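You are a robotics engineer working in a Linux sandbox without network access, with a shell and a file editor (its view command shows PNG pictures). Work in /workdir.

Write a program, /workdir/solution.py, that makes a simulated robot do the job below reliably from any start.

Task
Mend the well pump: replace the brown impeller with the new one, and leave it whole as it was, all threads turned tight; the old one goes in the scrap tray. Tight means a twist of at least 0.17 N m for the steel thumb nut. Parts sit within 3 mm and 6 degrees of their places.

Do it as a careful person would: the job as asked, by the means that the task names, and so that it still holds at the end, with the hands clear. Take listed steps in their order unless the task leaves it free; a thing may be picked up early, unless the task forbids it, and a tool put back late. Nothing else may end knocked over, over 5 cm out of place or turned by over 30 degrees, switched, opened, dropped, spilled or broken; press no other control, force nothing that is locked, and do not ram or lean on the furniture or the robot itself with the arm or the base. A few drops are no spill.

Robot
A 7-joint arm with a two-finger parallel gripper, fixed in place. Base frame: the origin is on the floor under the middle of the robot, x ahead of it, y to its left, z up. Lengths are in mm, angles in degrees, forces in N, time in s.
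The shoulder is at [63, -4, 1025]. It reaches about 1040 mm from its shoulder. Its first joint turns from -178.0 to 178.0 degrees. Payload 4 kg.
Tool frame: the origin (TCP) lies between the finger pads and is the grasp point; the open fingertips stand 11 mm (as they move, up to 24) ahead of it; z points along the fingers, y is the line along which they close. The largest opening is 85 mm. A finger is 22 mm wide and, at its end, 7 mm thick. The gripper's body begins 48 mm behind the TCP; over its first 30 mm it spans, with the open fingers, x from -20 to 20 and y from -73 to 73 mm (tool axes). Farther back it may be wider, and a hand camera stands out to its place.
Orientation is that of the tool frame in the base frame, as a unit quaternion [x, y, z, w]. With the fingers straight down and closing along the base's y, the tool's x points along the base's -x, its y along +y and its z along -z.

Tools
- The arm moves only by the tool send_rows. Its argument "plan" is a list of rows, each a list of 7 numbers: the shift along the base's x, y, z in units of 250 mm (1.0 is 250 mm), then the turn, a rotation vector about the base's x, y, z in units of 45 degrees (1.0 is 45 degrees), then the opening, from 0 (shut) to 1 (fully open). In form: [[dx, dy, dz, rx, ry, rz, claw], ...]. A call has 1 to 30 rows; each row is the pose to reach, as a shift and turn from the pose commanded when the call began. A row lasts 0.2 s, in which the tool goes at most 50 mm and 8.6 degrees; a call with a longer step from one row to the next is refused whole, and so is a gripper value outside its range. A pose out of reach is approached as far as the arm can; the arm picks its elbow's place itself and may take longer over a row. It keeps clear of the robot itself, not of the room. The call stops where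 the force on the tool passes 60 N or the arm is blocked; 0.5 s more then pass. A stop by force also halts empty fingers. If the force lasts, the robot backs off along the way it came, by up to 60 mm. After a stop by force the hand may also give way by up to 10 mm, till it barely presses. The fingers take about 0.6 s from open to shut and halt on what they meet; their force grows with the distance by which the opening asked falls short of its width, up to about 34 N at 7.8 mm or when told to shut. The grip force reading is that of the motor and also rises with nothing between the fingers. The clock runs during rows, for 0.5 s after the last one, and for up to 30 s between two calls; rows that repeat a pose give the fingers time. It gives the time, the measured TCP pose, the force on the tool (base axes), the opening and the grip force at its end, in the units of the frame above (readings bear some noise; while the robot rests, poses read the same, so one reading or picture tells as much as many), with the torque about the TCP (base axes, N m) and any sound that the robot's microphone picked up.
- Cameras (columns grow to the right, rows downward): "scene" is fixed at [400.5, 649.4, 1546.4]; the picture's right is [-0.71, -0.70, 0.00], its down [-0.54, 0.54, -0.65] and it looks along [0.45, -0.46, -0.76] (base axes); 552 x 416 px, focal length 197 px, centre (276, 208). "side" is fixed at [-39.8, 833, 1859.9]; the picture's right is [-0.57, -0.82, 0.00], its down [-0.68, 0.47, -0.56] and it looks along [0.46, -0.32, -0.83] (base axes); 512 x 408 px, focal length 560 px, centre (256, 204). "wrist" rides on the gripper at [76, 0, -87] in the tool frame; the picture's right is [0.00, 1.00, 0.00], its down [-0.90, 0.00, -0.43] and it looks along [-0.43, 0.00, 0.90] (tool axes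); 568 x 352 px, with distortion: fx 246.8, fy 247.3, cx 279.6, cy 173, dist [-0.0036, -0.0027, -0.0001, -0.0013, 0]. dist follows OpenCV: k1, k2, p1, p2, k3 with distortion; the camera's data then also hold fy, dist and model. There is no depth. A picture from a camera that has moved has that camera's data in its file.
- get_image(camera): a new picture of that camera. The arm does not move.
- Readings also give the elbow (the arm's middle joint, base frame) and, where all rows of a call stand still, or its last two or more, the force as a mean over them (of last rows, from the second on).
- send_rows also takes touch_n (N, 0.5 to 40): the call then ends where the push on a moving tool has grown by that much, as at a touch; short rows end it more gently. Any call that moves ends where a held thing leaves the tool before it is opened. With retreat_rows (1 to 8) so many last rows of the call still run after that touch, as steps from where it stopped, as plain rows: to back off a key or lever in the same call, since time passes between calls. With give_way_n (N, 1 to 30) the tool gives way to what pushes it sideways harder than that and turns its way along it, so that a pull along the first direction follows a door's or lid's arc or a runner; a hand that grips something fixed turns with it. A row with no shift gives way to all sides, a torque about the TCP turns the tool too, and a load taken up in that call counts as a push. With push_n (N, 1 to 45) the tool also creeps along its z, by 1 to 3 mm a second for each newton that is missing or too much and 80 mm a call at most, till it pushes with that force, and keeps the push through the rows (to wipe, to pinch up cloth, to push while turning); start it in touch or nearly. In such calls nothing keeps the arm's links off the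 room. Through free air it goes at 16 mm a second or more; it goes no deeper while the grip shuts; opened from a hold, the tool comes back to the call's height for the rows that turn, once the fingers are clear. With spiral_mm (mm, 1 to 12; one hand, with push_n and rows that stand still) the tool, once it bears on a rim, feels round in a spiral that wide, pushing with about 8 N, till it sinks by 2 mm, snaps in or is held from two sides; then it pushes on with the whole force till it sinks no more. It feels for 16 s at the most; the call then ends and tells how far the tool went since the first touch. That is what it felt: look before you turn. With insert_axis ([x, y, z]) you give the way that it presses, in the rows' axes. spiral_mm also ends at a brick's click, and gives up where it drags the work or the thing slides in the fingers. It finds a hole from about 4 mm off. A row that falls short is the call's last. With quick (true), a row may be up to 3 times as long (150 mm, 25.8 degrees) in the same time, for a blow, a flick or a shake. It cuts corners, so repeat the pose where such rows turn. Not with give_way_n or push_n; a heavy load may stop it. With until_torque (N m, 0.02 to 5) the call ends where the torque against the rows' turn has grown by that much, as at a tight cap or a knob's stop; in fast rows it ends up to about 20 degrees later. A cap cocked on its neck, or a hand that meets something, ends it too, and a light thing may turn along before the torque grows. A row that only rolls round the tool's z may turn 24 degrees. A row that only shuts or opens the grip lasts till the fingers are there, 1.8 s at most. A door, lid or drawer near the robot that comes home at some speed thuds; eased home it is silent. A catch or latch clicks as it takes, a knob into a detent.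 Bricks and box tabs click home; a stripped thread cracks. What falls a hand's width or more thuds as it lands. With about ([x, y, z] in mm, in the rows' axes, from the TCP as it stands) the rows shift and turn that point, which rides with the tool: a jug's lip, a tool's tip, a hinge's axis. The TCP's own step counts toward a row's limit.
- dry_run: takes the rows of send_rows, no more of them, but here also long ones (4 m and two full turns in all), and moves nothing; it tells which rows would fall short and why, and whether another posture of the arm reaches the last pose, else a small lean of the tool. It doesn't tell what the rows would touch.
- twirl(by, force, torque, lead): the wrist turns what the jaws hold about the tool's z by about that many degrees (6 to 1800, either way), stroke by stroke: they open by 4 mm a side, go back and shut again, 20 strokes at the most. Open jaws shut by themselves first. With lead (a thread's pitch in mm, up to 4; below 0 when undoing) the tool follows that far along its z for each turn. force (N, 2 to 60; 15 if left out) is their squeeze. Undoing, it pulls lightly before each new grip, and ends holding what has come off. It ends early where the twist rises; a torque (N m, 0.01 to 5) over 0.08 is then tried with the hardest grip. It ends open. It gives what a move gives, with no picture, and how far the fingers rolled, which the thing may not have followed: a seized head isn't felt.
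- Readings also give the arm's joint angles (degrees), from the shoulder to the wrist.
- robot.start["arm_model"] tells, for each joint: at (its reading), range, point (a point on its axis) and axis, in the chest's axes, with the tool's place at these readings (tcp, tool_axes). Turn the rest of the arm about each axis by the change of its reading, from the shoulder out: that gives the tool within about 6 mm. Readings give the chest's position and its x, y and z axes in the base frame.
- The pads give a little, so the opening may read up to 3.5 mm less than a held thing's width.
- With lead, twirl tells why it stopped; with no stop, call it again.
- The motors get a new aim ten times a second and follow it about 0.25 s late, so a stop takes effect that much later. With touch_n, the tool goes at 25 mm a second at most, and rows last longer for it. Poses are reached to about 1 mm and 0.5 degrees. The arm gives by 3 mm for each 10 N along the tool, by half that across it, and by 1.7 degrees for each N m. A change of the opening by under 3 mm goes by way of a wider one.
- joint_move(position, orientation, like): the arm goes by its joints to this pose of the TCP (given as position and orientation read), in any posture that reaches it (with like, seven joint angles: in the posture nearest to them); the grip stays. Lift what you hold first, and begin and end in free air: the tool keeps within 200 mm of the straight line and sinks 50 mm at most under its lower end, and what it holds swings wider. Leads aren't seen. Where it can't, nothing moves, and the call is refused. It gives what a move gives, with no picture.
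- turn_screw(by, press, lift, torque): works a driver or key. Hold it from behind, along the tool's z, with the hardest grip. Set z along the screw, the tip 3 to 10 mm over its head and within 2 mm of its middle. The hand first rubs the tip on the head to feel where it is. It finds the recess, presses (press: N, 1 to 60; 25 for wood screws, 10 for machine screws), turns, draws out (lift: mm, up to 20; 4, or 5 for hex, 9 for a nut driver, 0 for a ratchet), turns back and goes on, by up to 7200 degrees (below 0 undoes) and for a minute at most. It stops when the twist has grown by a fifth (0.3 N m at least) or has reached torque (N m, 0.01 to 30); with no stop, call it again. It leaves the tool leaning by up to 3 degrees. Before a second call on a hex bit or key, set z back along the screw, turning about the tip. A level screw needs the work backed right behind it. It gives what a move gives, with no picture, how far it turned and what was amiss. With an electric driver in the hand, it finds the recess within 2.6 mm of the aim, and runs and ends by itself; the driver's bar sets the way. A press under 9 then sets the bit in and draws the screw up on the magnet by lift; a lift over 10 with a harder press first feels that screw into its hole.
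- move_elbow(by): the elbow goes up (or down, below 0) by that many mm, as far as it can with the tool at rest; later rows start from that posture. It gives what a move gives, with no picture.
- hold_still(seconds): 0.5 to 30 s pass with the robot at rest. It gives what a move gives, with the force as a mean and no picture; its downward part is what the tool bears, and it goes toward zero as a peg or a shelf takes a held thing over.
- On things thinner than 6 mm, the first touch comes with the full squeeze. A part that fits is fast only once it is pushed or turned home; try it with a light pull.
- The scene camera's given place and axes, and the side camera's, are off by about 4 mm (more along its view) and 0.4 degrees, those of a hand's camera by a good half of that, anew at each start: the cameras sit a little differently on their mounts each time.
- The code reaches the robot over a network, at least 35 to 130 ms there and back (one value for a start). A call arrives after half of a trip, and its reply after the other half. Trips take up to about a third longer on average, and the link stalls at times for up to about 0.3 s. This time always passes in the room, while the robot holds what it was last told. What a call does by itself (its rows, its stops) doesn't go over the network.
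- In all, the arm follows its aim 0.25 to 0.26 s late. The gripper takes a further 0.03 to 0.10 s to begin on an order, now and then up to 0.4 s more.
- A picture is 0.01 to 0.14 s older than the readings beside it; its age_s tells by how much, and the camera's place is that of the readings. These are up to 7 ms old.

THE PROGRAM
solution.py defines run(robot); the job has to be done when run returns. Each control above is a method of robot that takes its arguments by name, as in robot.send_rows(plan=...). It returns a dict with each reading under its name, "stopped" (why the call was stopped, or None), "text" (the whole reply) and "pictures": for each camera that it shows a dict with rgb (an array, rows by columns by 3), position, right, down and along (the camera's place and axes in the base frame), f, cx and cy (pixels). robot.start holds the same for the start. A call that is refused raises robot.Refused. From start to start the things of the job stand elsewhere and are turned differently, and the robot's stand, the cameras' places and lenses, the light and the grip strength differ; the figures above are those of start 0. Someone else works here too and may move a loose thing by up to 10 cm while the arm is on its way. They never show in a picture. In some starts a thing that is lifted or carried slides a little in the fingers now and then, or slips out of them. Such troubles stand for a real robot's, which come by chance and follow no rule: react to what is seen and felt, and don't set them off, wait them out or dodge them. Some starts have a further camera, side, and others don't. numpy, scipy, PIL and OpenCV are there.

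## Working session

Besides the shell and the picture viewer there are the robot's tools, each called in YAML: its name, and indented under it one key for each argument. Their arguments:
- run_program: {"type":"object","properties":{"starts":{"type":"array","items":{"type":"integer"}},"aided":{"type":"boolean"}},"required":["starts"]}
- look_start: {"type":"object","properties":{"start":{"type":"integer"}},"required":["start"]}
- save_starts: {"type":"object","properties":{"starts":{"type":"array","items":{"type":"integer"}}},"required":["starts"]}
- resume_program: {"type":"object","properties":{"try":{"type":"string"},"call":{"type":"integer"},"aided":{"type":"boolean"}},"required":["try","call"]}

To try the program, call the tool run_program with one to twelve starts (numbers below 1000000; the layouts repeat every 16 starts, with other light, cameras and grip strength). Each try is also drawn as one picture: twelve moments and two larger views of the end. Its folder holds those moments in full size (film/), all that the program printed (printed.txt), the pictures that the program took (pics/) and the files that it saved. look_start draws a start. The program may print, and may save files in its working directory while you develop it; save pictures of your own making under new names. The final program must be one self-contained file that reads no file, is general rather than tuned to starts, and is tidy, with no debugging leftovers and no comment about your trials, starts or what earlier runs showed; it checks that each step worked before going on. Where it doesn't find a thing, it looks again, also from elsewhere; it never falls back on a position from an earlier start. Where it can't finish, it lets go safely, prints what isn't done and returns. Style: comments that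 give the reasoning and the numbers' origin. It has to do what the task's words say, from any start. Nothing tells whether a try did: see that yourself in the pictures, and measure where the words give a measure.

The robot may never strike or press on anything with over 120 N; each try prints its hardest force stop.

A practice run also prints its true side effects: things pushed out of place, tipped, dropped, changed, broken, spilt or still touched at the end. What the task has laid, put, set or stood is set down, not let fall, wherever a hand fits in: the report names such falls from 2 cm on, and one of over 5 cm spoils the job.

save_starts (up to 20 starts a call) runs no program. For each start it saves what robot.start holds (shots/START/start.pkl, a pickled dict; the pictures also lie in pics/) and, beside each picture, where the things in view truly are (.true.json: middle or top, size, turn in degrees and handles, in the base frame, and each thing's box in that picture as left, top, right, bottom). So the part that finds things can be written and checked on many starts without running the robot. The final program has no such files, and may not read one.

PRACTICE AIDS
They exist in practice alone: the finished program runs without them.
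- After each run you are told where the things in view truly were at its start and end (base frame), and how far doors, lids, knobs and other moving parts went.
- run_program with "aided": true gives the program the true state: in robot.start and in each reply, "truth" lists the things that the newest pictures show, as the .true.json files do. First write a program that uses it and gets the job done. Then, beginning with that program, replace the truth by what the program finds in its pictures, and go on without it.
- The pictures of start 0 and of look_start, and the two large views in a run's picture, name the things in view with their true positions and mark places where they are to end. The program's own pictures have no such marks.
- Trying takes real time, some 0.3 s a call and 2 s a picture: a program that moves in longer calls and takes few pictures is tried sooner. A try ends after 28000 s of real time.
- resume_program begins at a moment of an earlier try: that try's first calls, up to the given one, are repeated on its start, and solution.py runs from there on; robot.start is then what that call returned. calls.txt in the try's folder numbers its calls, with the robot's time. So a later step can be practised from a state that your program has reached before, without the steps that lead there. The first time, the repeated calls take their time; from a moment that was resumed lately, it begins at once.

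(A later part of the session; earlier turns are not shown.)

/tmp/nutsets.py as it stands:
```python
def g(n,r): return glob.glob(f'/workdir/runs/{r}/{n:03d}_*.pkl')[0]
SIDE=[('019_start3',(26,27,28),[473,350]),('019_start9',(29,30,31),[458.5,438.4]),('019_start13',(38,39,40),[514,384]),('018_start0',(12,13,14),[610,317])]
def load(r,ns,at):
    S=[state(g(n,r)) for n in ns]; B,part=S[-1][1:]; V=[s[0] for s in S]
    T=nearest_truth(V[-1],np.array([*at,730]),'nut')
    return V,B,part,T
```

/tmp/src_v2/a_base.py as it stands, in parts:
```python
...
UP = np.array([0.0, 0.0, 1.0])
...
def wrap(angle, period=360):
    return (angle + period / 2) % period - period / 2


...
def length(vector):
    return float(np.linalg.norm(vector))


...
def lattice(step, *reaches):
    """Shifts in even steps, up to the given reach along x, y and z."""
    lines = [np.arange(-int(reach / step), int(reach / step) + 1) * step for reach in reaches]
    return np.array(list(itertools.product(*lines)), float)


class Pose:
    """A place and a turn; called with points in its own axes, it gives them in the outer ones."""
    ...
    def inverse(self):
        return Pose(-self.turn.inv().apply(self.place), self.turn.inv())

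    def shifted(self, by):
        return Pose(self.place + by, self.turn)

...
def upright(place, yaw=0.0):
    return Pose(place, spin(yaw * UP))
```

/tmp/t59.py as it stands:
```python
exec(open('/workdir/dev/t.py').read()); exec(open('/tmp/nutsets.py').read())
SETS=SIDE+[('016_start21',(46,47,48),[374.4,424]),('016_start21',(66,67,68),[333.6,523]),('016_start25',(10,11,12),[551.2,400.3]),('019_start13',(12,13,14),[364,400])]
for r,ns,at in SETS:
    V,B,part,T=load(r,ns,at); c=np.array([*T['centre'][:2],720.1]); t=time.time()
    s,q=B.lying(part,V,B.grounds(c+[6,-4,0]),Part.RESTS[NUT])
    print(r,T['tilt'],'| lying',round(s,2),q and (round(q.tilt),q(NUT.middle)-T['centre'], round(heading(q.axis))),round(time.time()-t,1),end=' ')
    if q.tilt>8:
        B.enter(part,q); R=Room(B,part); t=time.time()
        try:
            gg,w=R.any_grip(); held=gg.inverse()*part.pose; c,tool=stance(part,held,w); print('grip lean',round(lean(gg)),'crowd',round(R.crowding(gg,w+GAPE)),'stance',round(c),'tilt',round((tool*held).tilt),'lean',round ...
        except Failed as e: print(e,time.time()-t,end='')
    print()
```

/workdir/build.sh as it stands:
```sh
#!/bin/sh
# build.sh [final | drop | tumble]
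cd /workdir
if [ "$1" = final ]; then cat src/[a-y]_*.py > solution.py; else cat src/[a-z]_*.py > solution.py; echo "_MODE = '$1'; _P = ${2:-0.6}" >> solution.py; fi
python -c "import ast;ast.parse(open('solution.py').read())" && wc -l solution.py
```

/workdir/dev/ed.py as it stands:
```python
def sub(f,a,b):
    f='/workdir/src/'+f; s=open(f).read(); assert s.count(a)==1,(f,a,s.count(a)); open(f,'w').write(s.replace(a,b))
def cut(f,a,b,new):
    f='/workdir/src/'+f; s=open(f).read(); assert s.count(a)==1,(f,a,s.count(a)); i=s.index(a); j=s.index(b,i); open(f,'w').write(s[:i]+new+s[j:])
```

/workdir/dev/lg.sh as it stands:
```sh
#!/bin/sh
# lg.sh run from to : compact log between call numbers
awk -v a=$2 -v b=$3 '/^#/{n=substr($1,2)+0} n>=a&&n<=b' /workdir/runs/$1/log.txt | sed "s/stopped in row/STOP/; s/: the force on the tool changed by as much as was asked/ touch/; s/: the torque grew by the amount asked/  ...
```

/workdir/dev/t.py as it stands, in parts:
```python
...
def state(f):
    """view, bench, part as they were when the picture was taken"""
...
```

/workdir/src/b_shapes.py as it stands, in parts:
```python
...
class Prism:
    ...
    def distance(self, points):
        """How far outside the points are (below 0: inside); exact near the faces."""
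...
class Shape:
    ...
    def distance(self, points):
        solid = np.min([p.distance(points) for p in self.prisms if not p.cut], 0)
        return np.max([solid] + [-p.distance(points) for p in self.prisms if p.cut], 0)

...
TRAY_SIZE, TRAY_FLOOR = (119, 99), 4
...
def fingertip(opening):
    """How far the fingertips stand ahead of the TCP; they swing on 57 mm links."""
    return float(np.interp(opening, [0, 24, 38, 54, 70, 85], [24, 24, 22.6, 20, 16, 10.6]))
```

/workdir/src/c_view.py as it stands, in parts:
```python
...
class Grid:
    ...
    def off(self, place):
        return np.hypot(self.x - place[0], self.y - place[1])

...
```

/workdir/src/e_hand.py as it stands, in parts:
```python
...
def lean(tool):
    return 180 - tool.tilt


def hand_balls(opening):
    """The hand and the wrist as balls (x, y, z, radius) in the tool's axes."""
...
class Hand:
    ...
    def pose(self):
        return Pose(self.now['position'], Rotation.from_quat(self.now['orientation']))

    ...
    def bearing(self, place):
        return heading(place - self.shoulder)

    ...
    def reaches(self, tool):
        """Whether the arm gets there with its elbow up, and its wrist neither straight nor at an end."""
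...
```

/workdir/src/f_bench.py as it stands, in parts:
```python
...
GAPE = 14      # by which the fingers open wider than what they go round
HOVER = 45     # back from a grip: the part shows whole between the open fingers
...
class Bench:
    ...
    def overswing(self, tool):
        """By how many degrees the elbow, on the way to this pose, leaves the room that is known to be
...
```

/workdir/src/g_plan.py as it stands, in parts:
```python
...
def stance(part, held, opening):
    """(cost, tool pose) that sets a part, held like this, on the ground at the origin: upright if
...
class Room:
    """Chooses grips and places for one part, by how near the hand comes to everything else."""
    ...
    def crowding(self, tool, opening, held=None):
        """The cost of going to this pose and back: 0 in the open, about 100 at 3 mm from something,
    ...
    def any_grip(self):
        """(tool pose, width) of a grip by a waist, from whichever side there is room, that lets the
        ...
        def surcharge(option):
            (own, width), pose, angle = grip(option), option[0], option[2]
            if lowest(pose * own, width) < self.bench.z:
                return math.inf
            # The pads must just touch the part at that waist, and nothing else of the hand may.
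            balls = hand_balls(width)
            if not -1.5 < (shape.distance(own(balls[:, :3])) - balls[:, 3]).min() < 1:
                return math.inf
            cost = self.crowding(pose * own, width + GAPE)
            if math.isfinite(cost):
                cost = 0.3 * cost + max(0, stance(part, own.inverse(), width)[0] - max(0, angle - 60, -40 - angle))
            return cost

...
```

```bash
cd /workdir && for x in "3 403 405" "3 415 419" "4 461 464" "4 476 479" "9 412 416" "14 230 233" "14 250 253" "14 135 139" "14 147 150"; do set -- $x; dev/lg.sh 020_start$1 $2 $3 150 | grep -v "==\|PIC" | sed 's/^\(#[0-9]*\) [a-z_>2]*grip/\1 /'; echo; done; dev/lg.sh 020_start13 181 187 170;  dev/lg.sh 020_start13 296 304 170
```

```text
#403 >fingers t973 [612.8,297.9,778.5] y-228.6 l3.4 F [-0.4,-1.4,0.2] Tz 0.02 op 32.1
#404 >fingers t974 [612.8,298.0,778.4] y-228.6 l3.4 F [0.4,-0.6,-0.7] Tz 0.02 op 40.5
#405  t975 [612.3,301.3,823.8] y-228.6 l3.4 F [0.9,-0.2,-0.3] Tz 0.0 op 40.5

#415 >creep t992 [618.5,305.7,774.1] y-53.0 l3.1 F [0.4,0.2,0.4] Tz 0.02 op 40.4 tn8
#416 >creep t992 [617.9,305.3,769.3] y-53.0 l3.1 F [-0.5,0.4,0.0] Tz 0.01 op 40.4 tn8
#417 >fingers t994 [617.8,305.0,770.1] y-53.2 l3.2 F [-1.4,0.2,0.8] Tz -0.05 op 32.5
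#418 >fingers t994 [618.4,304.9,769.4] y-53.2 l3.2 F [0.0,-0.4,-0.1] Tz 0.01 op 40.9
#419  t996 [616.6,308.0,813.6] y-53.2 l3.2 F [0.3,-0.6,0.1] Tz 0.0 op 40.9

#461 >creep t1168 [524.3,518.8,769.3] y-41.1 l34.1 F [-0.2,-0.4,-0.3] Tz 0.0 op 40.3 tn8
#462 >fingers t1170 [524.7,518.8,769.7] y-41.3 l34.0 F [1.8,0.4,1.1] Tz -0.03 op 36.8
#463 >fingers t1171 [523.4,518.6,768.7] y-41.3 l34.0 F [-0.4,0.8,0.3] Tz -0.01 op 40.6
#464  t1173 [500.9,528.0,806.5] y-41.1 l34.0 F [0.4,-0.2,0.1] Tz -0.01 op 40.6

#476 >creep t1194 [530.7,517.1,778.9] y-229.3 l0.7 F [0.5,0.1,0.2] Tz 0.0 op 40.7 tn8
#477 >fingers t1196 [530.9,517.2,779.3] y-229.3 l0.7 F [0.5,-0.3,0.6] Tz -0.01 op 33.1
#478 >fingers t1196 [530.9,517.1,779.2] y-229.3 l0.7 F [-0.4,0.3,-0.1] Tz 0.02 op 40.5
#479  t1199 [529.7,517.7,823.6] y-229.3 l0.7 F [0.2,0.5,0.5] Tz -0.01 op 40.5

#412 >creep t1006 [474.9,382.4,752.6] y-212.3 l24.3 F [0.1,-0.3,-0.4] Tz -0.02 op 40.5 tn8
#413 >creep t1007 [477.0,381.9,749.1] y-212.7 l24.7 F [-0.3,0.6,0.7] Tz -0.02 op 40.5 tn8
#414 >fingers t1008 [476.8,383.1,749.2] y-212.7 l24.6 F [1.2,0.2,0.3] Tz 0.03 op 31.9
#415 >fingers t1009 [476.8,382.0,748.9] y-212.6 l24.5 F [0.3,0.2,0.1] Tz -0.01 op 40.7
#416  t1011 [459.2,390.0,790.4] y-212.6 l24.4 F [-0.2,-0.3,0.2] Tz -0.05 op 40.7

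#230 >creep t537 [520.0,513.9,769.6] y-48.6 l29.9 F [0.8,-0.3,-0.1] Tz -0.05 op 41.0 tn8
#231 >fingers t538 [519.5,513.8,769.3] y-48.5 l30.0 F [0.6,0.0,-0.3] Tz -0.02 op 35.1
#232 >fingers t539 [519.6,514.0,769.4] y-48.5 l30.0 F [-0.1,-0.1,-0.1] Tz -0.01 op 40.6
#233  t541 [499.2,523.5,808.0] y-48.6 l30.0 F [0.0,-0.3,-0.1] Tz 0.06 op 40.4

#250 >creep t574 [530.9,516.7,778.0] y-231.6 l12.6 F [-0.2,0.0,0.7] Tz 0.02 op 39.6 tn8
#251 >fingers t575 [531.6,516.3,778.6] y-231.6 l12.8 F [1.4,-0.2,1.1] Tz 0.02 op 33.5
#252 >fingers t576 [530.6,516.6,778.0] y-231.6 l12.8 F [0.1,0.1,-0.3] Tz 0.0 op 40.4
#253  t578 [538.2,509.2,821.7] y-231.6 l12.8 F [1.0,0.4,-0.1] Tz -0.01 op 40.4

#135 >creep t344 [522.8,297.8,749.5] y70.1 l39.8 F [1.0,0.4,0.0] Tz 0.02 op 37.1 tn8
#136 >creep t344 [522.9,299.7,745.9] y70.2 l39.9 F [-0.6,0.9,0.3] Tz -0.01 op 37.1 tn8
#137 >fingers t346 [523.0,299.7,746.1] y70.2 l39.9 F [0.0,0.9,-0.9] Tz -0.02 op 0.0
#138 >fingers t346 [522.9,299.7,746.0] y70.2 l39.9 F [0.2,-0.3,0.5] Tz 0.0 op 37.8
#139  t348 [513.6,272.4,781.1] y70.0 l39.9 F [0.5,0.0,0.1] Tz 0.05 op 37.8

#147 >creep t363 [525.8,308.5,747.5] y-229.9 l0.1 F [-0.3,-0.7,0.2] Tz 0.01 op 37.8 tn8
#148 >fingers t364 [525.9,308.4,747.6] y-229.9 l0.1 F [0.5,-0.2,0.4] Tz -0.04 op 0.0
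#149 >fingers t365 [525.9,308.4,747.6] y-229.9 l0.1 F [0.2,-0.5,0.0] Tz 0.0 op 37.8
#150  t367 [526.0,308.4,793.3] y-229.9 l0.1 F [-0.2,0.3,0.0] Tz 0.0 op 37.8

#181 grip>fingers t447 [570.3,355.7,785.8] y-210.2 l29.8 F [0.6,0.4,0.0] Tz 0.01 op 37.2
#182 grip>creep t449 [555.6,364.0,756.0] y-210.1 l29.9 F [0.3,-0.4,-0.2] Tz 0.03 op 37.2 tn8
#183 grip>creep t450 [553.0,363.9,750.1] y-210.2 l29.9 F [-0.1,-0.3,0.0] Tz 0.0 op 37.2 tn8
#184 grip>creep t451 [551.6,365.4,746.6] y-209.7 l29.8 F [0.6,0.2,0.6] Tz -0.04 op 37.2 tn8
#185 grip>fingers t452 [551.8,365.1,746.4] y-209.7 l29.8 F [-0.5,0.5,0.1] Tz 0.02 op 23.5
  == grip (nut) -> True
  == parking (nut) -> P([394.71 385.43 741.95] yaw 156.0 tilt 120.0) [3s]
#186 park>travel>rise t459 [552.1,367.3,938.9] y-209.7 l29.8 F [0.7,0.6,-0.4] Tz 0.01 op 0.0
    | heard: thud
#187 park>travel>rise>move>send t460 [552.1,367.5,938.7] y-209.7 l29.8 F [0.0,-1.3,0.1] Tz -0.02 op 0.0 {'seconds': 1}
#296 park>travel t716 [406.2,374.1,938.8] y-26.0 l0.3 F [0.4,0.1,-0.2] Tz 0.01 op 23.5
#297 PIC 035_check_hold_nut.pkl
  == in_hand (nut) -> P([-4.35  0.02 17.76] yaw -58.6 tilt 52.5) was P([ 0.57  0.   14.04] yaw -52.5 tilt 40.1)
  == parking (nut) -> P([463.11 373.01 747.83] yaw 149.3 tilt 140.0)
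#298 park>set_down>travel>rise t719 [406.0,373.9,941.5] y-26.1 l0.3 F [0.4,0.5,-0.2] Tz 0.0 op 23.5
#299 park>set_down>travel t721 [461.6,375.3,942.2] y-30.5 l0.3 F [0.3,-1.1,-0.6] Tz -0.02 op 23.5
#300 park>set_down>travel t724 [463.0,373.9,941.3] y-30.9 l39.9 F [1.3,-1.1,-0.4] Tz -0.02 op 23.5
#301 park>set_down>travel t728 [463.3,374.4,841.9] y-30.9 l40.3 F [0.5,0.4,0.2] Tz -0.02 op 23.5 tn8
#302 park>set_down>travel t732 [464.0,373.9,782.8] y-30.9 l40.2 F [-0.3,-1.2,-0.6] Tz -0.03 op 0.0 tn8 STOP 14: the held thing left the tool
    | heard: thud,thud
#303 park>set_down>travel>move>send t733 [463.7,373.9,782.6] y-30.9 l40.3 F [0.1,1.3,0.2] Tz -0.01 op 0.0 {'seconds': 1}
  !! set_down (nut) Lost()
#304 seek>sightings>close_views>travel>rise t736 [464.0,374.7,923.0] y-30.9 l40.2 F [0.2,-0.1,0.9] Tz -0.01 op 0.0
```

View /workdir/runs/020_start13/film.png

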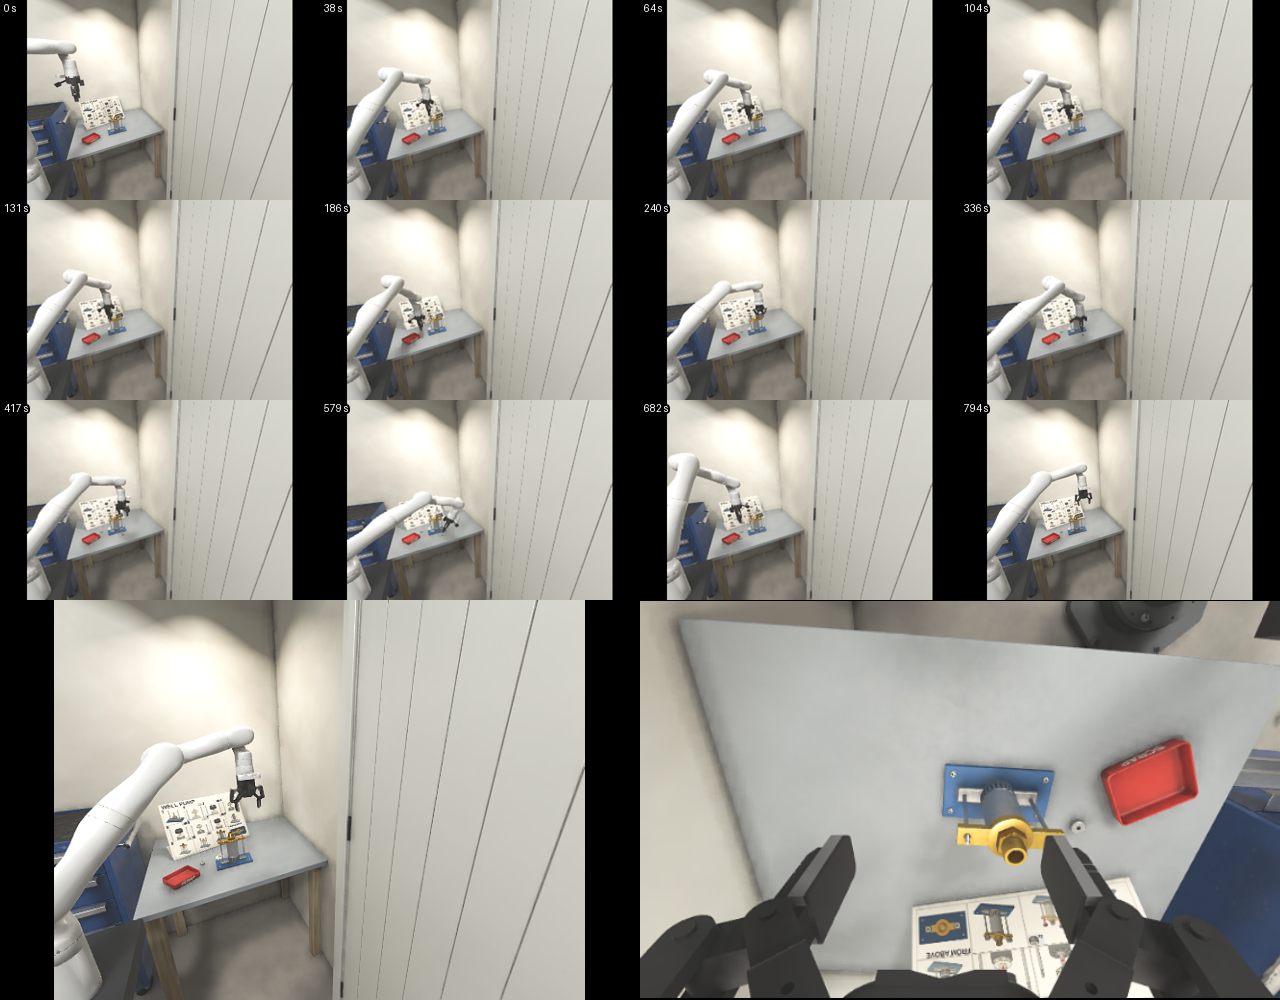

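```bash
cd /workdir && dev/lg.sh 020_start13 304 340 130 | grep -v "take_stock" | sed 's/seek>sightings>//'
```

```text
#304 close_views>travel>rise t736 [464.0,374.7,923.0] y-30.9 l40.2 F [0.2,-0.1,0.9] Tz -0.01 op 0.0
#305 close_views>travel t739 [464.8,374.6,923.2] y-30.9 l0.2 F [-0.1,-0.1,-0.2] Tz -0.01 op 84.8
#306 close_views>travel t740 [480.7,471.5,921.6] y-14.0 l0.2 F [0.2,0.5,0.4] Tz 0.03 op 84.8
#307 close_views t743 [481.1,472.8,881.2] y-14.0 l0.2 F [-0.3,1.1,-1.0] Tz -0.03 op 84.8 tn6
#308 PIC 036_close_views_nut.pkl
#309 close_views>travel>rise t744 [481.0,473.0,922.8] y-14.0 l0.2 F [0.1,0.3,0.2] Tz -0.01 op 84.8
#310 close_views>travel t748 [529.9,486.4,924.6] y-133.9 l0.4 F [0.1,-0.1,0.4] Tz 0.0 op 84.8
#311 PIC 037_close_views_nut.pkl
#312 close_views>travel t753 [516.4,436.4,923.5] y-254.1 l0.3 F [0.1,-0.7,0.6] Tz 0.01 op 84.8
#313 close_views t755 [517.6,436.6,882.4] y-254.0 l0.3 F [-0.2,-0.4,0.2] Tz 0.01 op 84.8 tn6
#314 PIC 038_close_views_nut.pkl
  == perched (nut) -> (0.00,None) [4s]
#315 vantages>travel>rise t761 [517.8,437.1,923.9] y-254.0 l0.3 F [0.1,-0.3,-0.3] Tz 0.02 op 84.8
#316 vantages>travel t763 [473.5,335.8,1041.1] y-258.8 l0.3 F [-0.2,1.1,0.2] Tz -0.03 op 84.8
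#317 PIC 039_vantages_nut.pkl
#318 vantages>travel t767 [492.5,402.6,1040.9] y-134.7 l0.1 F [-0.6,0.2,1.3] Tz 0.03 op 84.8
#319 PIC 040_vantages_nut.pkl
#320 vantages>travel t770 [359.6,568.5,1041.3] y-208.0 l0.2 F [0.0,-0.8,-0.2] Tz 0.02 op 84.8
#321 PIC 041_vantages_nut.pkl
#322 vantages>travel t775 [618.5,320.4,1039.9] y-60.3 l0.3 F [0.7,0.6,0.1] Tz 0.04 op 84.8
#323 PIC 042_vantages_nut.pkl
#324 vantages>travel t779 [507.7,461.8,1040.6] y-134.1 l0.1 F [-0.7,-0.1,0.7] Tz 0.0 op 84.8
#325 PIC 043_vantages_nut.pkl
#326 vantages>travel t783 [397.1,538.0,1040.8] y-2.1 l0.1 F [0.3,0.2,0.7] Tz 0.04 op 84.8
#327 PIC 044_vantages_nut.pkl
#328 vantages>travel t788 [515.6,425.0,1040.5] y-166.9 l0.3 F [1.0,0.4,-0.7] Tz 0.0 op 84.8
#329 vantages>travel t792 [585.6,356.4,1040.8] y-266.3 l0.1 F [-0.3,-0.4,-0.7] Tz 0.01 op 84.8
#330 PIC 045_vantages_nut.pkl
  !! seek (nut) Failed('the nut is not to be seen')
#331 withdraw>fingers t793 [585.6,356.5,1040.6] y-266.2 l0.1 F [-0.3,-0.4,0.7] Tz -0.03 op 84.8
#332 withdraw>rise t794 [586.3,355.9,1040.6] y-266.2 l0.1 F [0.6,0.2,0.2] Tz 0.01 op 84.8
```

```bash
cd /workdir && cat > /tmp/e11.py <<'E'
exec(open('/workdir/dev/ed.py').read())
sub('g_plan.py','''            # The pads must just touch the part at that waist, and nothing else of the hand may.
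            balls = hand_balls(width)
            if not -1.5 < (shape.distance(own(balls[:, :3])) - balls[:, 3]).min() < 1:
                return math.inf
''','''            # The pads must touch the part at that waist, and nothing wider, even if they are 3 mm off.
            balls, misses = hand_balls(width), np.array([[0, 0, 0], [3, 0, 2], [-3, 0, 2]])
            gaps = shape.distance(own(balls[:, :3] + misses[:, None])) - balls[:, 3]
            if gaps.min() < -1.5 or gaps[0].min() > 1:
                return math.inf
''')
E
python /tmp/e11.py; cat > /tmp/t62.py <<'E'
exec(open('/workdir/dev/t.py').read())
for r in ('020_start0','020_start3','020_start4','020_start9','020_start14'):
  for f in sorted(glob.glob(f'runs/{r}/*confirm_head.pkl'))[:1]:
    v,B,part=state(f); R=Room(B,part); t=time.time()
    try:
        gg,w=R.any_grip(); held=gg.inverse()*part.pose; c,tool=stance(part,held,w); own=held.inverse()
        print(r,round(part.pose.tilt),'w',w,'tip',own([0,0,fingertip(w)]),'ang',round(180-own.tilt),'grip lean',round(lean(gg)),'crowd',round(R.crowding(gg,w+GAPE)),'stance',round(c),'tilt',round((tool*held).tilt),'lean',round(lean(tool)),round(time.time()-t,1))
    except Failed as e: print(e,time.time()-t)
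E
python /tmp/t62.py; ./build.sh
```

```text
020_start0 114 w 26 tip [-1.04 -3.88 47.26] ang 70 grip lean 44 crowd 46 stance 36 tilt 10 lean 60 1.2
020_start3 63 w 26 tip [ -0.   -12.16  46.06] ang 60 grip lean 3 crowd 0 stance 0 tilt 0 lean 60 0.2
020_start4 59 w 26 tip [ 0.53 -1.98 39.36] ang 20 grip lean 39 crowd 1 stance 0 tilt 0 lean 20 0.2
020_start9 114 w 26 tip [ 0.   -4.35 46.53] ang 60 grip lean 54 crowd 47 stance 0 tilt 0 lean 60 0.7
020_start14 63 w 26 tip [-0.   -1.04 39.09] ang 10 grip lean 53 crowd 12 stance 0 tilt 0 lean 10 0.3
1944 solution.py
```

```bash
cd /workdir && sed -i 's/\[\[0, 0, 0\], \[3, 0, 2\], \[-3, 0, 2\]\]/[[0, 0, 0], [4, 0, 3.5], [-4, 0, 3.5]]/; s/even if they are 3 mm off/even if they are a little off/' src/g_plan.py && python /tmp/t62.py; python /tmp/t59.py | cut -c70-; ./build.sh
```

```text
020_start0 114 w 26 tip [ 0. -7. 55.] ang 110 grip lean 10 crowd 5 stance 70 tilt 70 lean 40 1.1
020_start3 63 w 26 tip [ -4.04 -15.09  44.06] ang 60 grip lean 12 crowd 0 stance 0 tilt 0 lean 60 0.3
020_start4 59 w 26 tip [  4.04 -15.09  44.06] ang 60 grip lean 1 crowd 4 stance 0 tilt 0 lean 60 0.2
020_start9 114 w 26 tip [-0. -7. 55.] ang 110 grip lean 5 crowd 5 stance 70 tilt 70 lean 40 1.1
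020_start14 63 w 26 tip [-0.   -1.04 39.09] ang 10 grip lean 53 crowd 12 stance 0 tilt 0 lean 10 0.3
4 grip lean 30 crowd 204 stance 0 tilt 0 lean 60 1.5
4 grip lean 30 crowd 10 stance 0 tilt 0 lean 60 0.3
.4 grip lean 30 crowd 274 stance 0 tilt 0 lean 60 1.3
4 grip lean 30 crowd 223 stance 0 tilt 0 lean 60 1.6
.4 grip lean 40 crowd 7 stance 126 tilt 90 lean 50 2.5
.4 grip lean 30 crowd 4 stance 138 tilt 90 lean 60 2.6


1944 solution.py
```

run_program:
  starts: [32,33,34,35,36,37,38,39,40,41,42,43]
  aided: true

```text
start 32: the program ran to its end; ended at 483 s after 219 calls; force stops 0; side effects: none; picture: runs/021_start32/film.png
truly, at the start (base frame, mm): impeller middle [438.0, 350.0, 729.0], turned -15.0 degrees; steel sleeve middle [548.0, 463.0, 803.0], turned -45.0 degrees; brass pump head middle [548.0, 463.0, 859.0], turned -45.0 degrees; steel thumb nut middle [511.0, 500.0, 860.0], turned -45.0 degrees; steel thumb nut middle [585.0, 426.0, 860.0], turned -45.0 degrees; scrap tray top [427.0, 569.0, 724.0], turned -20.0 degrees
truly, at the end (base frame, mm): black diffuser middle [547.0, 461.0, 785.0], turned -44.0 degrees; black diffuser middle [547.0, 461.0, 803.0], turned -44.0 degrees; impeller middle [548.0, 463.0, 822.0], turned -49.0 degrees; black diffuser middle [536.0, 330.0, 729.0], turned -11.0 degrees; steel sleeve middle [632.0, 258.0, 759.0], turned -51.0 degrees; brass pump head middle [657.0, 367.0, 747.0], turned -73.0 degrees; steel thumb nut middle [440.0, 439.0, 727.0], turned -180.0 degrees; steel thumb nut middle [608.0, 319.0, 727.0], turned 180.0 degrees; brown impeller middle [429.0, 568.0, 733.0], turned 12.0 degrees; scrap tray top [427.0, 569.0, 724.0], turned -20.0 degrees; scrap tray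 middle [427.0, 569.0, 734.0], turned -20.0 degrees; pump leaflet middle [809.0, 608.0, 853.0], turned -60.0 degrees
Stopped: the hand is held down.
Not done: fit the new impeller, close the pump, tighten the nuts, check the scrap tray.

start 33: the program ran to its end; ended at 1117 s after 575 calls; force stops 0; side effects: none; picture: runs/021_start33/film.png
truly, at the start (base frame, mm): impeller middle [471.0, 368.0, 729.0], turned 75.0 degrees; steel sleeve middle [513.0, 498.0, 803.0], turned -45.0 degrees; brass pump head middle [513.0, 498.0, 859.0], turned -45.0 degrees; steel thumb nut middle [476.0, 535.0, 860.0], turned -45.0 degrees; steel thumb nut middle [550.0, 462.0, 860.0], turned -45.0 degrees; scrap tray top [297.0, 550.0, 724.0], turned 112.0 degrees
truly, at the end (base frame, mm): impeller middle [513.0, 498.0, 822.0], turned -106.0 degrees; steel sleeve middle [513.0, 498.0, 803.0], turned -90.0 degrees; brass pump head middle [512.0, 499.0, 859.0], turned -45.0 degrees; steel thumb nut middle [476.0, 535.0, 860.0], turned 5.0 degrees; steel thumb nut middle [550.0, 462.0, 860.0], turned 108.0 degrees; brown impeller middle [299.0, 549.0, 733.0], turned 22.0 degrees; scrap tray top [297.0, 550.0, 724.0], turned 112.0 degrees; scrap tray middle [297.0, 550.0, 734.0], turned 112.0 degrees; pump leaflet middle [598.0, 655.0, 853.0], turned -40.0 degrees
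The pump is mended.

start 34: the program ran to its end; ended at 990 s after 537 calls; force stops 0; side effects: none; picture: runs/021_start34/film.png
truly, at the start (base frame, mm): impeller middle [306.0, 384.0, 729.0], turned -161.0 degrees; steel sleeve middle [407.0, 392.0, 803.0], turned -45.0 degrees; brass pump head middle [407.0, 392.0, 859.0], turned -45.0 degrees; steel thumb nut middle [370.0, 429.0, 860.0], turned -45.0 degrees; steel thumb nut middle [443.0, 356.0, 860.0], turned -45.0 degrees; scrap tray top [256.0, 563.0, 724.0], turned 114.0 degrees
truly, at the end (base frame, mm): impeller middle [406.0, 392.0, 822.0], turned 134.0 degrees; steel sleeve middle [407.0, 392.0, 803.0], turned -45.0 degrees; brass pump head middle [406.0, 392.0, 859.0], turned -45.0 degrees; steel thumb nut middle [370.0, 429.0, 860.0], turned -162.0 degrees; steel thumb nut middle [443.0, 356.0, 860.0], turned -83.0 degrees; brown impeller middle [255.0, 562.0, 733.0], turned 25.0 degrees; scrap tray top [256.0, 563.0, 724.0], turned 114.0 degrees; scrap tray middle [256.0, 563.0, 734.0], turned 114.0 degrees; pump leaflet middle [601.0, 607.0, 853.0], turned -49.0 degrees
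The pump is mended.

start 35: the program ran to its end; ended at 1004 s after 551 calls; force stops 0; side effects: none; picture: runs/021_start35/film.png
truly, at the start (base frame, mm): impeller middle [464.0, 454.0, 729.0], turned -151.0 degrees; steel sleeve middle [371.0, 428.0, 803.0], turned -45.0 degrees; brass pump head middle [371.0, 428.0, 859.0], turned -45.0 degrees; steel thumb nut middle [335.0, 464.0, 860.0], turned -45.0 degrees; steel thumb nut middle [408.0, 391.0, 860.0], turned -45.0 degrees; scrap tray top [227.0, 559.0, 724.0], turned 55.0 degrees
truly, at the end (base frame, mm): impeller middle [371.0, 428.0, 822.0], turned -51.0 degrees; steel sleeve middle [371.0, 428.0, 803.0], turned -44.0 degrees; brass pump head middle [370.0, 428.0, 859.0], turned -45.0 degrees; steel thumb nut middle [335.0, 464.0, 860.0], turned -138.0 degrees; steel thumb nut middle [408.0, 391.0, 860.0], turned 117.0 degrees; brown impeller middle [226.0, 559.0, 733.0], turned -31.0 degrees; scrap tray top [227.0, 559.0, 724.0], turned 55.0 degrees; scrap tray middle [227.0, 559.0, 734.0], turned 55.0 degrees; pump leaflet middle [461.0, 711.0, 853.0], turned -57.0 degrees
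The pump is mended.

start 36: the program ran to its end; ended at 945 s after 522 calls; force stops 0; side effects: none; picture: runs/021_start36/film.png
truly, at the start (base frame, mm): impeller middle [169.0, 480.0, 729.0], turned -48.0 degrees; steel sleeve middle [442.0, 428.0, 803.0], turned -45.0 degrees; brass pump head middle [442.0, 428.0, 859.0], turned -45.0 degrees; steel thumb nut middle [405.0, 464.0, 860.0], turned -45.0 degrees; steel thumb nut middle [479.0, 391.0, 860.0], turned -45.0 degrees; scrap tray top [317.0, 546.0, 724.0], turned -89.0 degrees
truly, at the end (base frame, mm): impeller middle [442.0, 427.0, 822.0], turned -164.0 degrees; steel sleeve middle [442.0, 428.0, 803.0], turned -45.0 degrees; brass pump head middle [443.0, 427.0, 859.0], turned -45.0 degrees; steel thumb nut middle [405.0, 464.0, 860.0], turned -107.0 degrees; steel thumb nut middle [479.0, 391.0, 860.0], turned -38.0 degrees; brown impeller middle [317.0, 544.0, 733.0], turned 20.0 degrees; scrap tray top [317.0, 546.0, 724.0], turned -89.0 degrees; scrap tray middle [317.0, 546.0, 734.0], turned -89.0 degrees; pump leaflet middle [575.0, 688.0, 853.0], turned -28.0 degrees
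The pump is mended.

start 37: the program ran to its end; ended at 945 s after 510 calls; force stops 0; side effects: none; picture: runs/021_start37/film.png
truly, at the start (base frame, mm): impeller middle [373.0, 468.0, 729.0], turned 169.0 degrees; steel sleeve middle [477.0, 534.0, 803.0], turned -45.0 degrees; brass pump head middle [477.0, 534.0, 859.0], turned -45.0 degrees; steel thumb nut middle [441.0, 571.0, 860.0], turned -45.0 degrees; steel thumb nut middle [514.0, 497.0, 860.0], turned -45.0 degrees; scrap tray top [334.0, 678.0, 724.0], turned 38.0 degrees
truly, at the end (base frame, mm): impeller middle [477.0, 534.0, 822.0], turned 137.0 degrees; steel sleeve middle [478.0, 534.0, 803.0], turned -44.0 degrees; brass pump head middle [478.0, 534.0, 859.0], turned -45.0 degrees; steel thumb nut middle [441.0, 571.0, 860.0], turned 100.0 degrees; steel thumb nut middle [514.0, 497.0, 860.0], turned -30.0 degrees; brown impeller middle [325.0, 653.0, 733.0], turned 23.0 degrees; scrap tray top [334.0, 678.0, 724.0], turned 38.0 degrees; scrap tray middle [334.0, 678.0, 734.0], turned 38.0 degrees; pump leaflet middle [659.0, 749.0, 853.0], turned -64.0 degrees
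The pump is mended.

start 38: the program ran to its end; ended at 1037 s after 546 calls; force stops 0; side effects: none; picture: runs/021_start38/film.png
truly, at the start (base frame, mm): impeller middle [295.0, 495.0, 729.0], turned -125.0 degrees; steel sleeve middle [477.0, 534.0, 803.0], turned -45.0 degrees; brass pump head middle [477.0, 534.0, 859.0], turned -45.0 degrees; steel thumb nut middle [441.0, 571.0, 860.0], turned -45.0 degrees; steel thumb nut middle [514.0, 497.0, 860.0], turned -45.0 degrees; scrap tray top [345.0, 668.0, 724.0], turned 75.0 degrees
truly, at the end (base frame, mm): impeller middle [477.0, 534.0, 822.0], turned -104.0 degrees; steel sleeve middle [477.0, 534.0, 803.0], turned -44.0 degrees; brass pump head middle [477.0, 534.0, 859.0], turned -45.0 degrees; steel thumb nut middle [441.0, 571.0, 860.0], turned -170.0 degrees; steel thumb nut middle [514.0, 497.0, 860.0], turned -44.0 degrees; brown impeller middle [338.0, 643.0, 733.0], turned -68.0 degrees; scrap tray top [345.0, 668.0, 724.0], turned 75.0 degrees; scrap tray middle [345.0, 668.0, 734.0], turned 75.0 degrees; pump leaflet middle [591.0, 815.0, 853.0], turned -64.0 degrees
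The sleeve is neither in the fingers nor in its place; looking for it.
The pump is mended.

start 39: the program ran to its end; ended at 982 s after 543 calls; force stops 0; side effects: none; picture: runs/021_start39/film.png
truly, at the start (base frame, mm): impeller middle [630.0, -322.0, 729.0], turned -147.0 degrees; steel sleeve middle [463.0, -406.0, 803.0], turned -135.0 degrees; brass pump head middle [463.0, -406.0, 859.0], turned -135.0 degrees; steel thumb nut middle [500.0, -370.0, 860.0], turned -135.0 degrees; steel thumb nut middle [427.0, -443.0, 860.0], turned -135.0 degrees; scrap tray top [564.0, -149.0, 724.0], turned -110.0 degrees; scrap tray middle [564.0, -149.0, 734.0], turned -110.0 degrees
truly, at the end (base frame, mm): impeller middle [463.0, -406.0, 822.0], turned 169.0 degrees; steel sleeve middle [464.0, -406.0, 803.0], turned -95.0 degrees; brass pump head middle [463.0, -406.0, 859.0], turned -135.0 degrees; steel thumb nut middle [500.0, -370.0, 860.0], turned -172.0 degrees; steel thumb nut middle [427.0, -443.0, 860.0], turned 69.0 degrees; brown impeller middle [563.0, -148.0, 733.0], turned -62.0 degrees; scrap tray top [564.0, -149.0, 724.0], turned -110.0 degrees; scrap tray middle [564.0, -149.0, 734.0], turned -110.0 degrees
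The pump is mended.

start 40: the program ran to its end; ended at 967 s after 523 calls; force stops 0; side effects: none; picture: runs/021_start40/film.png
truly, at the start (base frame, mm): impeller middle [399.0, 433.0, 729.0], turned 165.0 degrees; steel sleeve middle [477.0, 463.0, 803.0], turned -45.0 degrees; brass pump head middle [477.0, 463.0, 859.0], turned -45.0 degrees; steel thumb nut middle [441.0, 500.0, 860.0], turned -45.0 degrees; steel thumb nut middle [514.0, 426.0, 860.0], turned -45.0 degrees; scrap tray top [319.0, 555.0, 724.0], turned 56.0 degrees
truly, at the end (base frame, mm): impeller middle [478.0, 463.0, 822.0], turned 77.0 degrees; steel sleeve middle [477.0, 463.0, 803.0], turned -44.0 degrees; brass pump head middle [477.0, 463.0, 859.0], turned -45.0 degrees; steel thumb nut middle [441.0, 500.0, 860.0], turned 7.0 degrees; steel thumb nut middle [514.0, 426.0, 860.0], turned -38.0 degrees; brown impeller middle [320.0, 553.0, 733.0], turned -10.0 degrees; scrap tray top [319.0, 555.0, 724.0], turned 56.0 degrees; scrap tray middle [319.0, 555.0, 734.0], turned 56.0 degrees; pump leaflet middle [714.0, 670.0, 853.0], turned -57.0 degrees
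The pump is mended.

start 41: the program ran to its end; ended at 996 s after 555 calls; force stops 0; side effects: none; picture: runs/021_start41/film.png
truly, at the start (base frame, mm): impeller middle [365.0, 473.0, 729.0], turned -96.0 degrees; steel sleeve middle [477.0, 534.0, 803.0], turned -45.0 degrees; brass pump head middle [477.0, 534.0, 859.0], turned -45.0 degrees; steel thumb nut middle [441.0, 571.0, 860.0], turned -45.0 degrees; steel thumb nut middle [514.0, 497.0, 860.0], turned -45.0 degrees; scrap tray top [273.0, 642.0, 724.0], turned -173.0 degrees; scrap tray middle [273.0, 642.0, 734.0], turned -173.0 degrees
truly, at the end (base frame, mm): impeller middle [478.0, 534.0, 822.0], turned -104.0 degrees; steel sleeve middle [477.0, 534.0, 803.0], turned -42.0 degrees; brass pump head middle [477.0, 535.0, 859.0], turned -45.0 degrees; steel thumb nut middle [441.0, 571.0, 860.0], turned 125.0 degrees; steel thumb nut middle [514.0, 497.0, 860.0], turned -54.0 degrees; brown impeller middle [273.0, 643.0, 733.0], turned -33.0 degrees; scrap tray top [273.0, 642.0, 724.0], turned -173.0 degrees; scrap tray middle [273.0, 642.0, 734.0], turned -173.0 degrees
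The pump is mended.

start 42: the program ran to its end; ended at 1002 s after 565 calls; force stops 0; side effects: none; picture: runs/021_start42/film.png
truly, at the start (base frame, mm): impeller middle [342.0, 435.0, 729.0], turned 63.0 degrees; steel sleeve middle [442.0, 498.0, 803.0], turned -45.0 degrees; brass pump head middle [442.0, 498.0, 859.0], turned -45.0 degrees; steel thumb nut middle [405.0, 535.0, 860.0], turned -45.0 degrees; steel thumb nut middle [479.0, 462.0, 860.0], turned -45.0 degrees; scrap tray top [214.0, 678.0, 724.0], turned -59.0 degrees
truly, at the end (base frame, mm): impeller middle [442.0, 498.0, 822.0], turned -167.0 degrees; steel sleeve middle [442.0, 499.0, 803.0], turned -45.0 degrees; brass pump head middle [443.0, 499.0, 859.0], turned -45.0 degrees; steel thumb nut middle [405.0, 535.0, 860.0], turned 17.0 degrees; steel thumb nut middle [479.0, 462.0, 860.0], turned 122.0 degrees; brown impeller middle [217.0, 677.0, 733.0], turned -88.0 degrees; scrap tray top [214.0, 678.0, 724.0], turned -59.0 degrees; scrap tray middle [214.0, 678.0, 734.0], turned -59.0 degrees; pump leaflet middle [552.0, 769.0, 853.0], turned -54.0 degrees
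The pump is mended.

start 43: the program ran to its end; ended at 432 s after 201 calls; force stops 0; side effects: none; picture: runs/021_start43/film.png
truly, at the start (base frame, mm): impeller middle [214.0, 637.0, 729.0], turned -17.0 degrees; steel sleeve middle [477.0, 534.0, 803.0], turned -45.0 degrees; brass pump head middle [477.0, 534.0, 859.0], turned -45.0 degrees; steel thumb nut middle [441.0, 571.0, 860.0], turned -45.0 degrees; steel thumb nut middle [514.0, 497.0, 860.0], turned -45.0 degrees; scrap tray top [341.0, 693.0, 724.0], turned -33.0 degrees
truly, at the end (base frame, mm): black diffuser middle [477.0, 535.0, 785.0], turned -45.0 degrees; impeller middle [477.0, 534.0, 804.0], turned -46.0 degrees; black diffuser middle [477.0, 535.0, 803.0], turned -45.0 degrees; impeller middle [214.0, 637.0, 729.0], turned -17.0 degrees; black diffuser middle [333.0, 558.0, 729.0], turned -10.0 degrees; steel sleeve middle [429.0, 439.0, 759.0], turned -55.0 degrees; brass pump head middle [609.0, 366.0, 747.0], turned -71.0 degrees; steel thumb nut middle [550.0, 400.0, 727.0], turned 160.0 degrees; steel thumb nut middle [381.0, 498.0, 727.0], turned -173.0 degrees; brown impeller middle [489.0, 390.0, 729.0], turned -3.0 degrees; scrap tray top [341.0, 693.0, 724.0], turned -33.0 degrees; scrap tray middle [341.0, 693.0, 734.0], turned -33.0 degrees; pump leaflet middle [599.0, 774.0, 853.0], turned -26.0 degrees
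Stopped: the brown impeller could not be laid in the tray.
Not done: scrap the brown impeller, fit the new impeller, close the pump, tighten the nuts, check the scrap tray.
```

```bash
cd /workdir && dev/lg.sh 021_start32 196 220 190; echo; dev/lg.sh 021_start43 176 200 160
```

```text
#196 fetch>travel t434 [438.3,348.9,900.5] y-149.9 l0.2 F [0.2,0.3,0.1] Tz -0.02 op 30.8
#197 fetch>travel t436 [438.2,348.6,798.8] y-149.9 l0.2 F [0.3,-0.1,0.0] Tz -0.03 op 30.8
#198 PIC 021_confirm_newimpeller.pkl
  == check (new impeller) -> (0.66,P([437.63 349.28 720.2 ] yaw 0.0 tilt 0.0))  confirm
#199 fetch>grip>fingers t437 [438.3,348.5,798.8] y-149.9 l0.2 F [-0.4,-0.3,0.0] Tz 0.03 op 30.8
#200 fetch>grip>creep t440 [437.5,348.9,762.9] y-149.9 l0.2 F [0.3,-0.5,0.7] Tz -0.03 op 30.8 tn8
#201 fetch>grip>creep t441 [438.2,349.2,758.1] y-149.9 l0.2 F [-0.4,-0.5,-0.1] Tz -0.02 op 30.8 tn8
#202 fetch>grip>creep t441 [437.7,348.8,753.5] y-149.9 l0.2 F [-0.2,-0.6,-0.6] Tz -0.02 op 30.8 tn8
#203 fetch>grip>fingers t442 [437.6,348.6,753.7] y-149.9 l0.3 F [-0.8,-0.2,1.4] Tz -0.02 op 15.4
  == grip (new impeller) -> True
#204 refit>lower_onto>travel>rise t445 [436.7,348.9,917.5] y-149.9 l0.2 F [-0.6,-0.5,0.3] Tz 0.0 op 15.4
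#205 refit>lower_onto>travel t448 [547.7,462.1,916.8] y-195.1 l0.4 F [-0.3,0.8,0.4] Tz 0.03 op 15.4
#206 refit>lower_onto>travel t449 [547.4,462.1,895.9] y-194.9 l0.5 F [-0.2,0.4,-0.3] Tz -0.01 op 15.4
#207 PIC 022_check_hold_newimpeller.pkl
  == in_hand (new impeller) -> P([ 0.2  0.  33.5] yaw 46.1 tilt 179.7) was P([ 0.2  0.  33.5] yaw 30.1 tilt 179.7)
#208 refit>lower_onto>creep t450 [547.6,461.6,886.7] y-179.2 l0.3 F [0.2,-0.2,-0.3] Tz 0.0 op 15.4 tn8
#209 refit>lower_onto>creep t451 [548.0,463.0,882.3] y-178.9 l0.4 F [-0.3,0.1,-0.2] Tz 0.0 op 15.4 tn8
#210 refit>lower_onto>creep t452 [546.8,463.5,878.9] y-178.9 l0.5 F [0.4,-0.4,-0.3] Tz 0.0 op 15.4 tn8
#211 refit>lower_onto>creep t453 [547.8,462.0,875.2] y-178.9 l0.4 F [-0.5,-0.7,0.2] Tz -0.03 op 15.4 tn8
#212 refit>lower_onto t455 [547.0,462.9,862.3] y-178.9 l0.4 F [0.1,0.0,-0.1] Tz -0.07 op 13.9 tn10 STOP 8 touch
#213 refit>lower_onto t472 [547.1,462.7,858.7] y-179.2 l0.5 F [-5.2,1.8,10.4] Tz -0.05 op 13.4 {'push_n': 10,'spiral_mm': 4}
    | the tool went since the first touch: [0.3,-0.1,-3.7]
#214 refit>lower_onto>rise t474 [547.2,462.9,855.9] y-179.3 l0.6 F [-0.6,0.7,-2.0] Tz -0.02 op 13.4 tn10 STOP 5 touch
#215 refit>lower_onto>travel>rise t476 [547.3,463.6,859.9] y-179.1 l2.0 F [2.0,4.2,-2.5] Tz 0.01 op 14.0  STOP 5: the arm was blocked
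  !! HARD : 1
  !! lower_onto (new impeller) Failed('the hand is held down')
  !! refit (new impeller) Failed('the hand is held down')
  == parking (new impeller) -> P([488.06 390.98 753.71] yaw -92.6 tilt 179.7)
#216 withdraw>park>travel>rise t479 [547.4,464.0,861.6] y-179.0 l4.2 F [2.1,2.0,-2.8] Tz -0.07 op 14.0  STOP 4: the arm was blocked
  !! HARD : 2
#217 withdraw t480 [547.4,464.1,861.6] y-178.9 l4.3 F [-0.4,1.6,-1.0] Tz -0.08 op 14.0 tn4 STOP 3 touch
  !! HARD : 2
#218 withdraw>fingers t482 [546.1,463.8,861.7] y-178.9 l4.3 F [0.5,-1.0,-0.7] Tz -0.02 op 22.2
  !! HARD : 2
#219 withdraw>rise t483 [546.4,462.7,941.0] y-179.0 l4.3 F [0.0,-0.3,0.5] Tz 0.0 op 22.2

#176 fetch>take>travel t397 [475.0,533.4,900.6] y-75.1 l0.2 F [0.5,-0.3,-0.4] Tz 0.01 op 29.9
#177 fetch>take>travel t398 [475.1,532.2,891.1] y-75.0 l0.2 F [0.2,0.6,-0.7] Tz 0.02 op 29.9
#178 PIC 017_take_impeller.pkl
#179 fetch>take>grip>fingers t399 [475.1,532.2,890.9] y-75.0 l0.2 F [-0.1,-0.2,0.6] Tz -0.04 op 29.9
#180 fetch>take>grip>creep t402 [477.4,533.5,855.9] y-75.0 l0.2 F [-0.8,0.7,0.6] Tz 0.01 op 29.9 tn8
#181 fetch>take>grip>creep t403 [476.4,533.2,850.8] y-75.0 l0.2 F [0.4,-1.0,-0.4] Tz -0.01 op 29.9 tn8
#182 fetch>take>grip>creep t404 [476.8,534.8,846.5] y-75.0 l0.3 F [0.2,-0.3,-0.1] Tz 0.0 op 29.9 tn8
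#183 fetch>take>grip>fingers t404 [477.1,534.6,846.5] y-75.0 l0.3 F [-0.3,0.3,-0.5] Tz 0.03 op 13.4
  == grip (impeller) -> True
#184 scrap>travel>rise t406 [476.4,535.1,918.3] y-75.0 l0.3 F [-0.2,0.6,-0.1] Tz 0.01 op 13.4
#185 scrap>travel t409 [319.5,640.3,948.3] y-59.6 l0.1 F [0.4,-0.6,-0.8] Tz 0.02 op 13.4
#186 PIC 018_check_hold_impeller.pkl
  == in_hand (impeller) -> P([-0.49  0.   33.3 ] yaw -22.1 tilt 180.0) was P([-0.49  0.   33.3 ] yaw -30.1 tilt 180.0)
#187 scrap>travel t410 [319.6,640.2,948.3] y-59.6 l0.1 F [-0.4,0.2,-0.1] Tz 0.01 op 13.4
#188 PIC 019_check_hold_impeller.pkl
  == in_hand (impeller) -> P([-0.49  0.   33.3 ] yaw -26.1 tilt 180.0) was P([-0.49  0.   33.3 ] yaw -22.1 tilt 180.0)
#189 scrap>travel t412 [319.6,640.2,948.3] y-59.6 l0.1 F [0.0,0.1,0.0] Tz 0.02 op 13.4
#190 PIC 020_check_hold_impeller.pkl
  == in_hand (impeller) -> P([-0.49  0.   33.3 ] yaw -30.1 tilt 180.0) was P([-0.49  0.   33.3 ] yaw -26.1 tilt 180.0)
#191 scrap>travel t414 [319.6,640.2,948.3] y-59.6 l0.1 F [0.2,0.7,0.3] Tz 0.01 op 13.4
#192 PIC 021_check_hold_impeller.pkl
  == in_hand (impeller) -> P([-0.49  0.   33.3 ] yaw -36.1 tilt 180.0) was P([-0.49  0.   33.3 ] yaw -30.1 tilt 180.0)
  !! scrap (impeller) Failed('the brown impeller could not be laid in the tray')
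  == parking (impeller) -> P([488.91 389.8  753.51] yaw 147.2 tilt 180.0)
#193 withdraw>park>travel t419 [490.6,391.1,916.5] y-32.9 l0.1 F [-0.5,0.2,-0.5] Tz 0.02 op 13.4
#194 PIC 022_check_hold_impeller.pkl
  == in_hand (impeller) -> P([-0.49  0.   33.3 ] yaw -36.1 tilt 180.0) was P([-0.49  0.   33.3 ] yaw -36.1 tilt 180.0)
  == parking (impeller) -> P([488.91 389.8  753.51] yaw 147.2 tilt 180.0)
#195 withdraw>park>set_down>travel t422 [489.8,391.0,917.6] y-33.0 l0.1 F [1.0,-0.5,-0.1] Tz 0.02 op 13.4
#196 withdraw>park>set_down>travel t424 [488.1,389.4,778.2] y-33.0 l0.1 F [1.1,-0.2,0.0] Tz -0.04 op 13.4
#197 withdraw>park>set_down t427 [488.6,390.4,753.5] y-33.0 l0.1 F [0.2,0.5,-0.9] Tz -0.01 op 13.4 tn4 STOP 12 touch
#198 withdraw>park>set_down>let_go>fingers t428 [489.0,389.4,753.4] y-33.0 l0.1 F [0.2,0.1,-0.7] Tz 0.01 op 27.0
#199 withdraw>park>set_down>let_go t429 [489.3,389.7,799.5] y-33.0 l0.1 F [0.3,-0.8,0.3] Tz -0.06 op 27.0
  == set_down (impeller) -> True
#200 withdraw>fingers t430 [489.7,390.4,799.0] y-33.0 l0.1 F [0.0,-0.5,0.3] Tz -0.01 op 34.7
```

```bash
cd /workdir && for d in runs/021_* runs/015_* runs/018_*; do grep -B2 -m1 "in_hand (new impeller)" $d/log.txt | tr '\n' ' ' | sed -E 's/.* op ([0-9.]+) .*-> P\([^)]*yaw ([-0-9.]+) tilt.*was.*/\2 \1/' ; echo; done | grep . | python -c "
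import sys,math
L=[tuple(map(float,l.split())) for l in sys.stdin]
print(sorted((round(abs((y-30+30)%60-30)),o) for y,o in L))"
cat > /tmp/t63.py <<'E'
exec(open('/workdir/dev/t.py').read())
v,B,part=state('runs/021_start43/018_check_hold_impeller.pkl'); R=Room(B,part); H=B.hand
print(B.tray.pose.place,B.tray.pose.yaw,H.shoulder,B.pump.place, wrap(H.bearing(B.tray.pose.place)-H.bearing(B.pump.place)))
_,tool=stance(part,part.held,part.gripped)
for sh in lattice(12,24,12,0)[[0,2,7,12,14]]:
    place=B.tray.pose(sh+TRAY_FLOOR*UP)
    for tw in (-135,-45,45,135):
        t=upright(place,H.bearing(place)+180+tw)*tool; hov=t*Pose(-HOVER*UP)
        print(sh,round(length((place-H.shoulder)[:2])),tw,H.reaches(t),H.reaches(hov.shifted(80*UP)),B.overswing(hov),R.crowding(t,part.gripped+GAPE,part.held))
E
python /tmp/t63.py; tail -3 runs/015_start11/printed.txt
```

```text
[343.05 692.62 720.2 ] 147.16556994034354 [  60.1   -0.1 1024.9] [477.34 533.52 720.2 ] 15.803502460252957
[-24. -12.   0.] 756 -135 False False inf inf
[-24. -12.   0.] 756 -45 False False inf inf
[-24. -12.   0.] 756 45 False False inf inf
[-24. -12.   0.] 756 135 False False inf inf
[-24.  12.   0.] 732 -135 False False inf inf
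[-24.  12.   0.] 732 -45 False False inf inf
[-24.  12.   0.] 732 45 False False inf inf
[-24.  12.   0.] 732 135 False False inf inf
[0. 0. 0.] 748 -135 False False inf inf
[0. 0. 0.] 748 -45 False False inf inf
[0. 0. 0.] 748 45 False False inf inf
[0. 0. 0.] 748 135 False False inf inf
[ 24. -12.   0.] 765 -135 False False inf inf
[ 24. -12.   0.] 765 -45 False False inf inf
[ 24. -12.   0.] 765 45 False False inf inf
[ 24. -12.   0.] 765 135 False False inf inf
[24. 12.  0.] 741 -135 False False inf inf
[24. 12.  0.] 741 -45 False False inf inf
[24. 12.  0.] 741 45 False False inf inf
[24. 12.  0.] 741 135 False False inf inf
The nut is neither in the fingers nor in its place; looking for it.
Stopped: the hand is held down.
Not done: scrap the brown impeller, fit the new impeller, close the pump, tighten the nuts, check the scrap tray.Traceback (most recent call last):
  File "<string>", line 3, in <module>
    L=[tuple(map(float,l.split())) for l in sys.stdin]
       ~~~~~^^^^^^^^^^^^^^^^^^^^^^
ValueError: could not convert string to float: '=='
```

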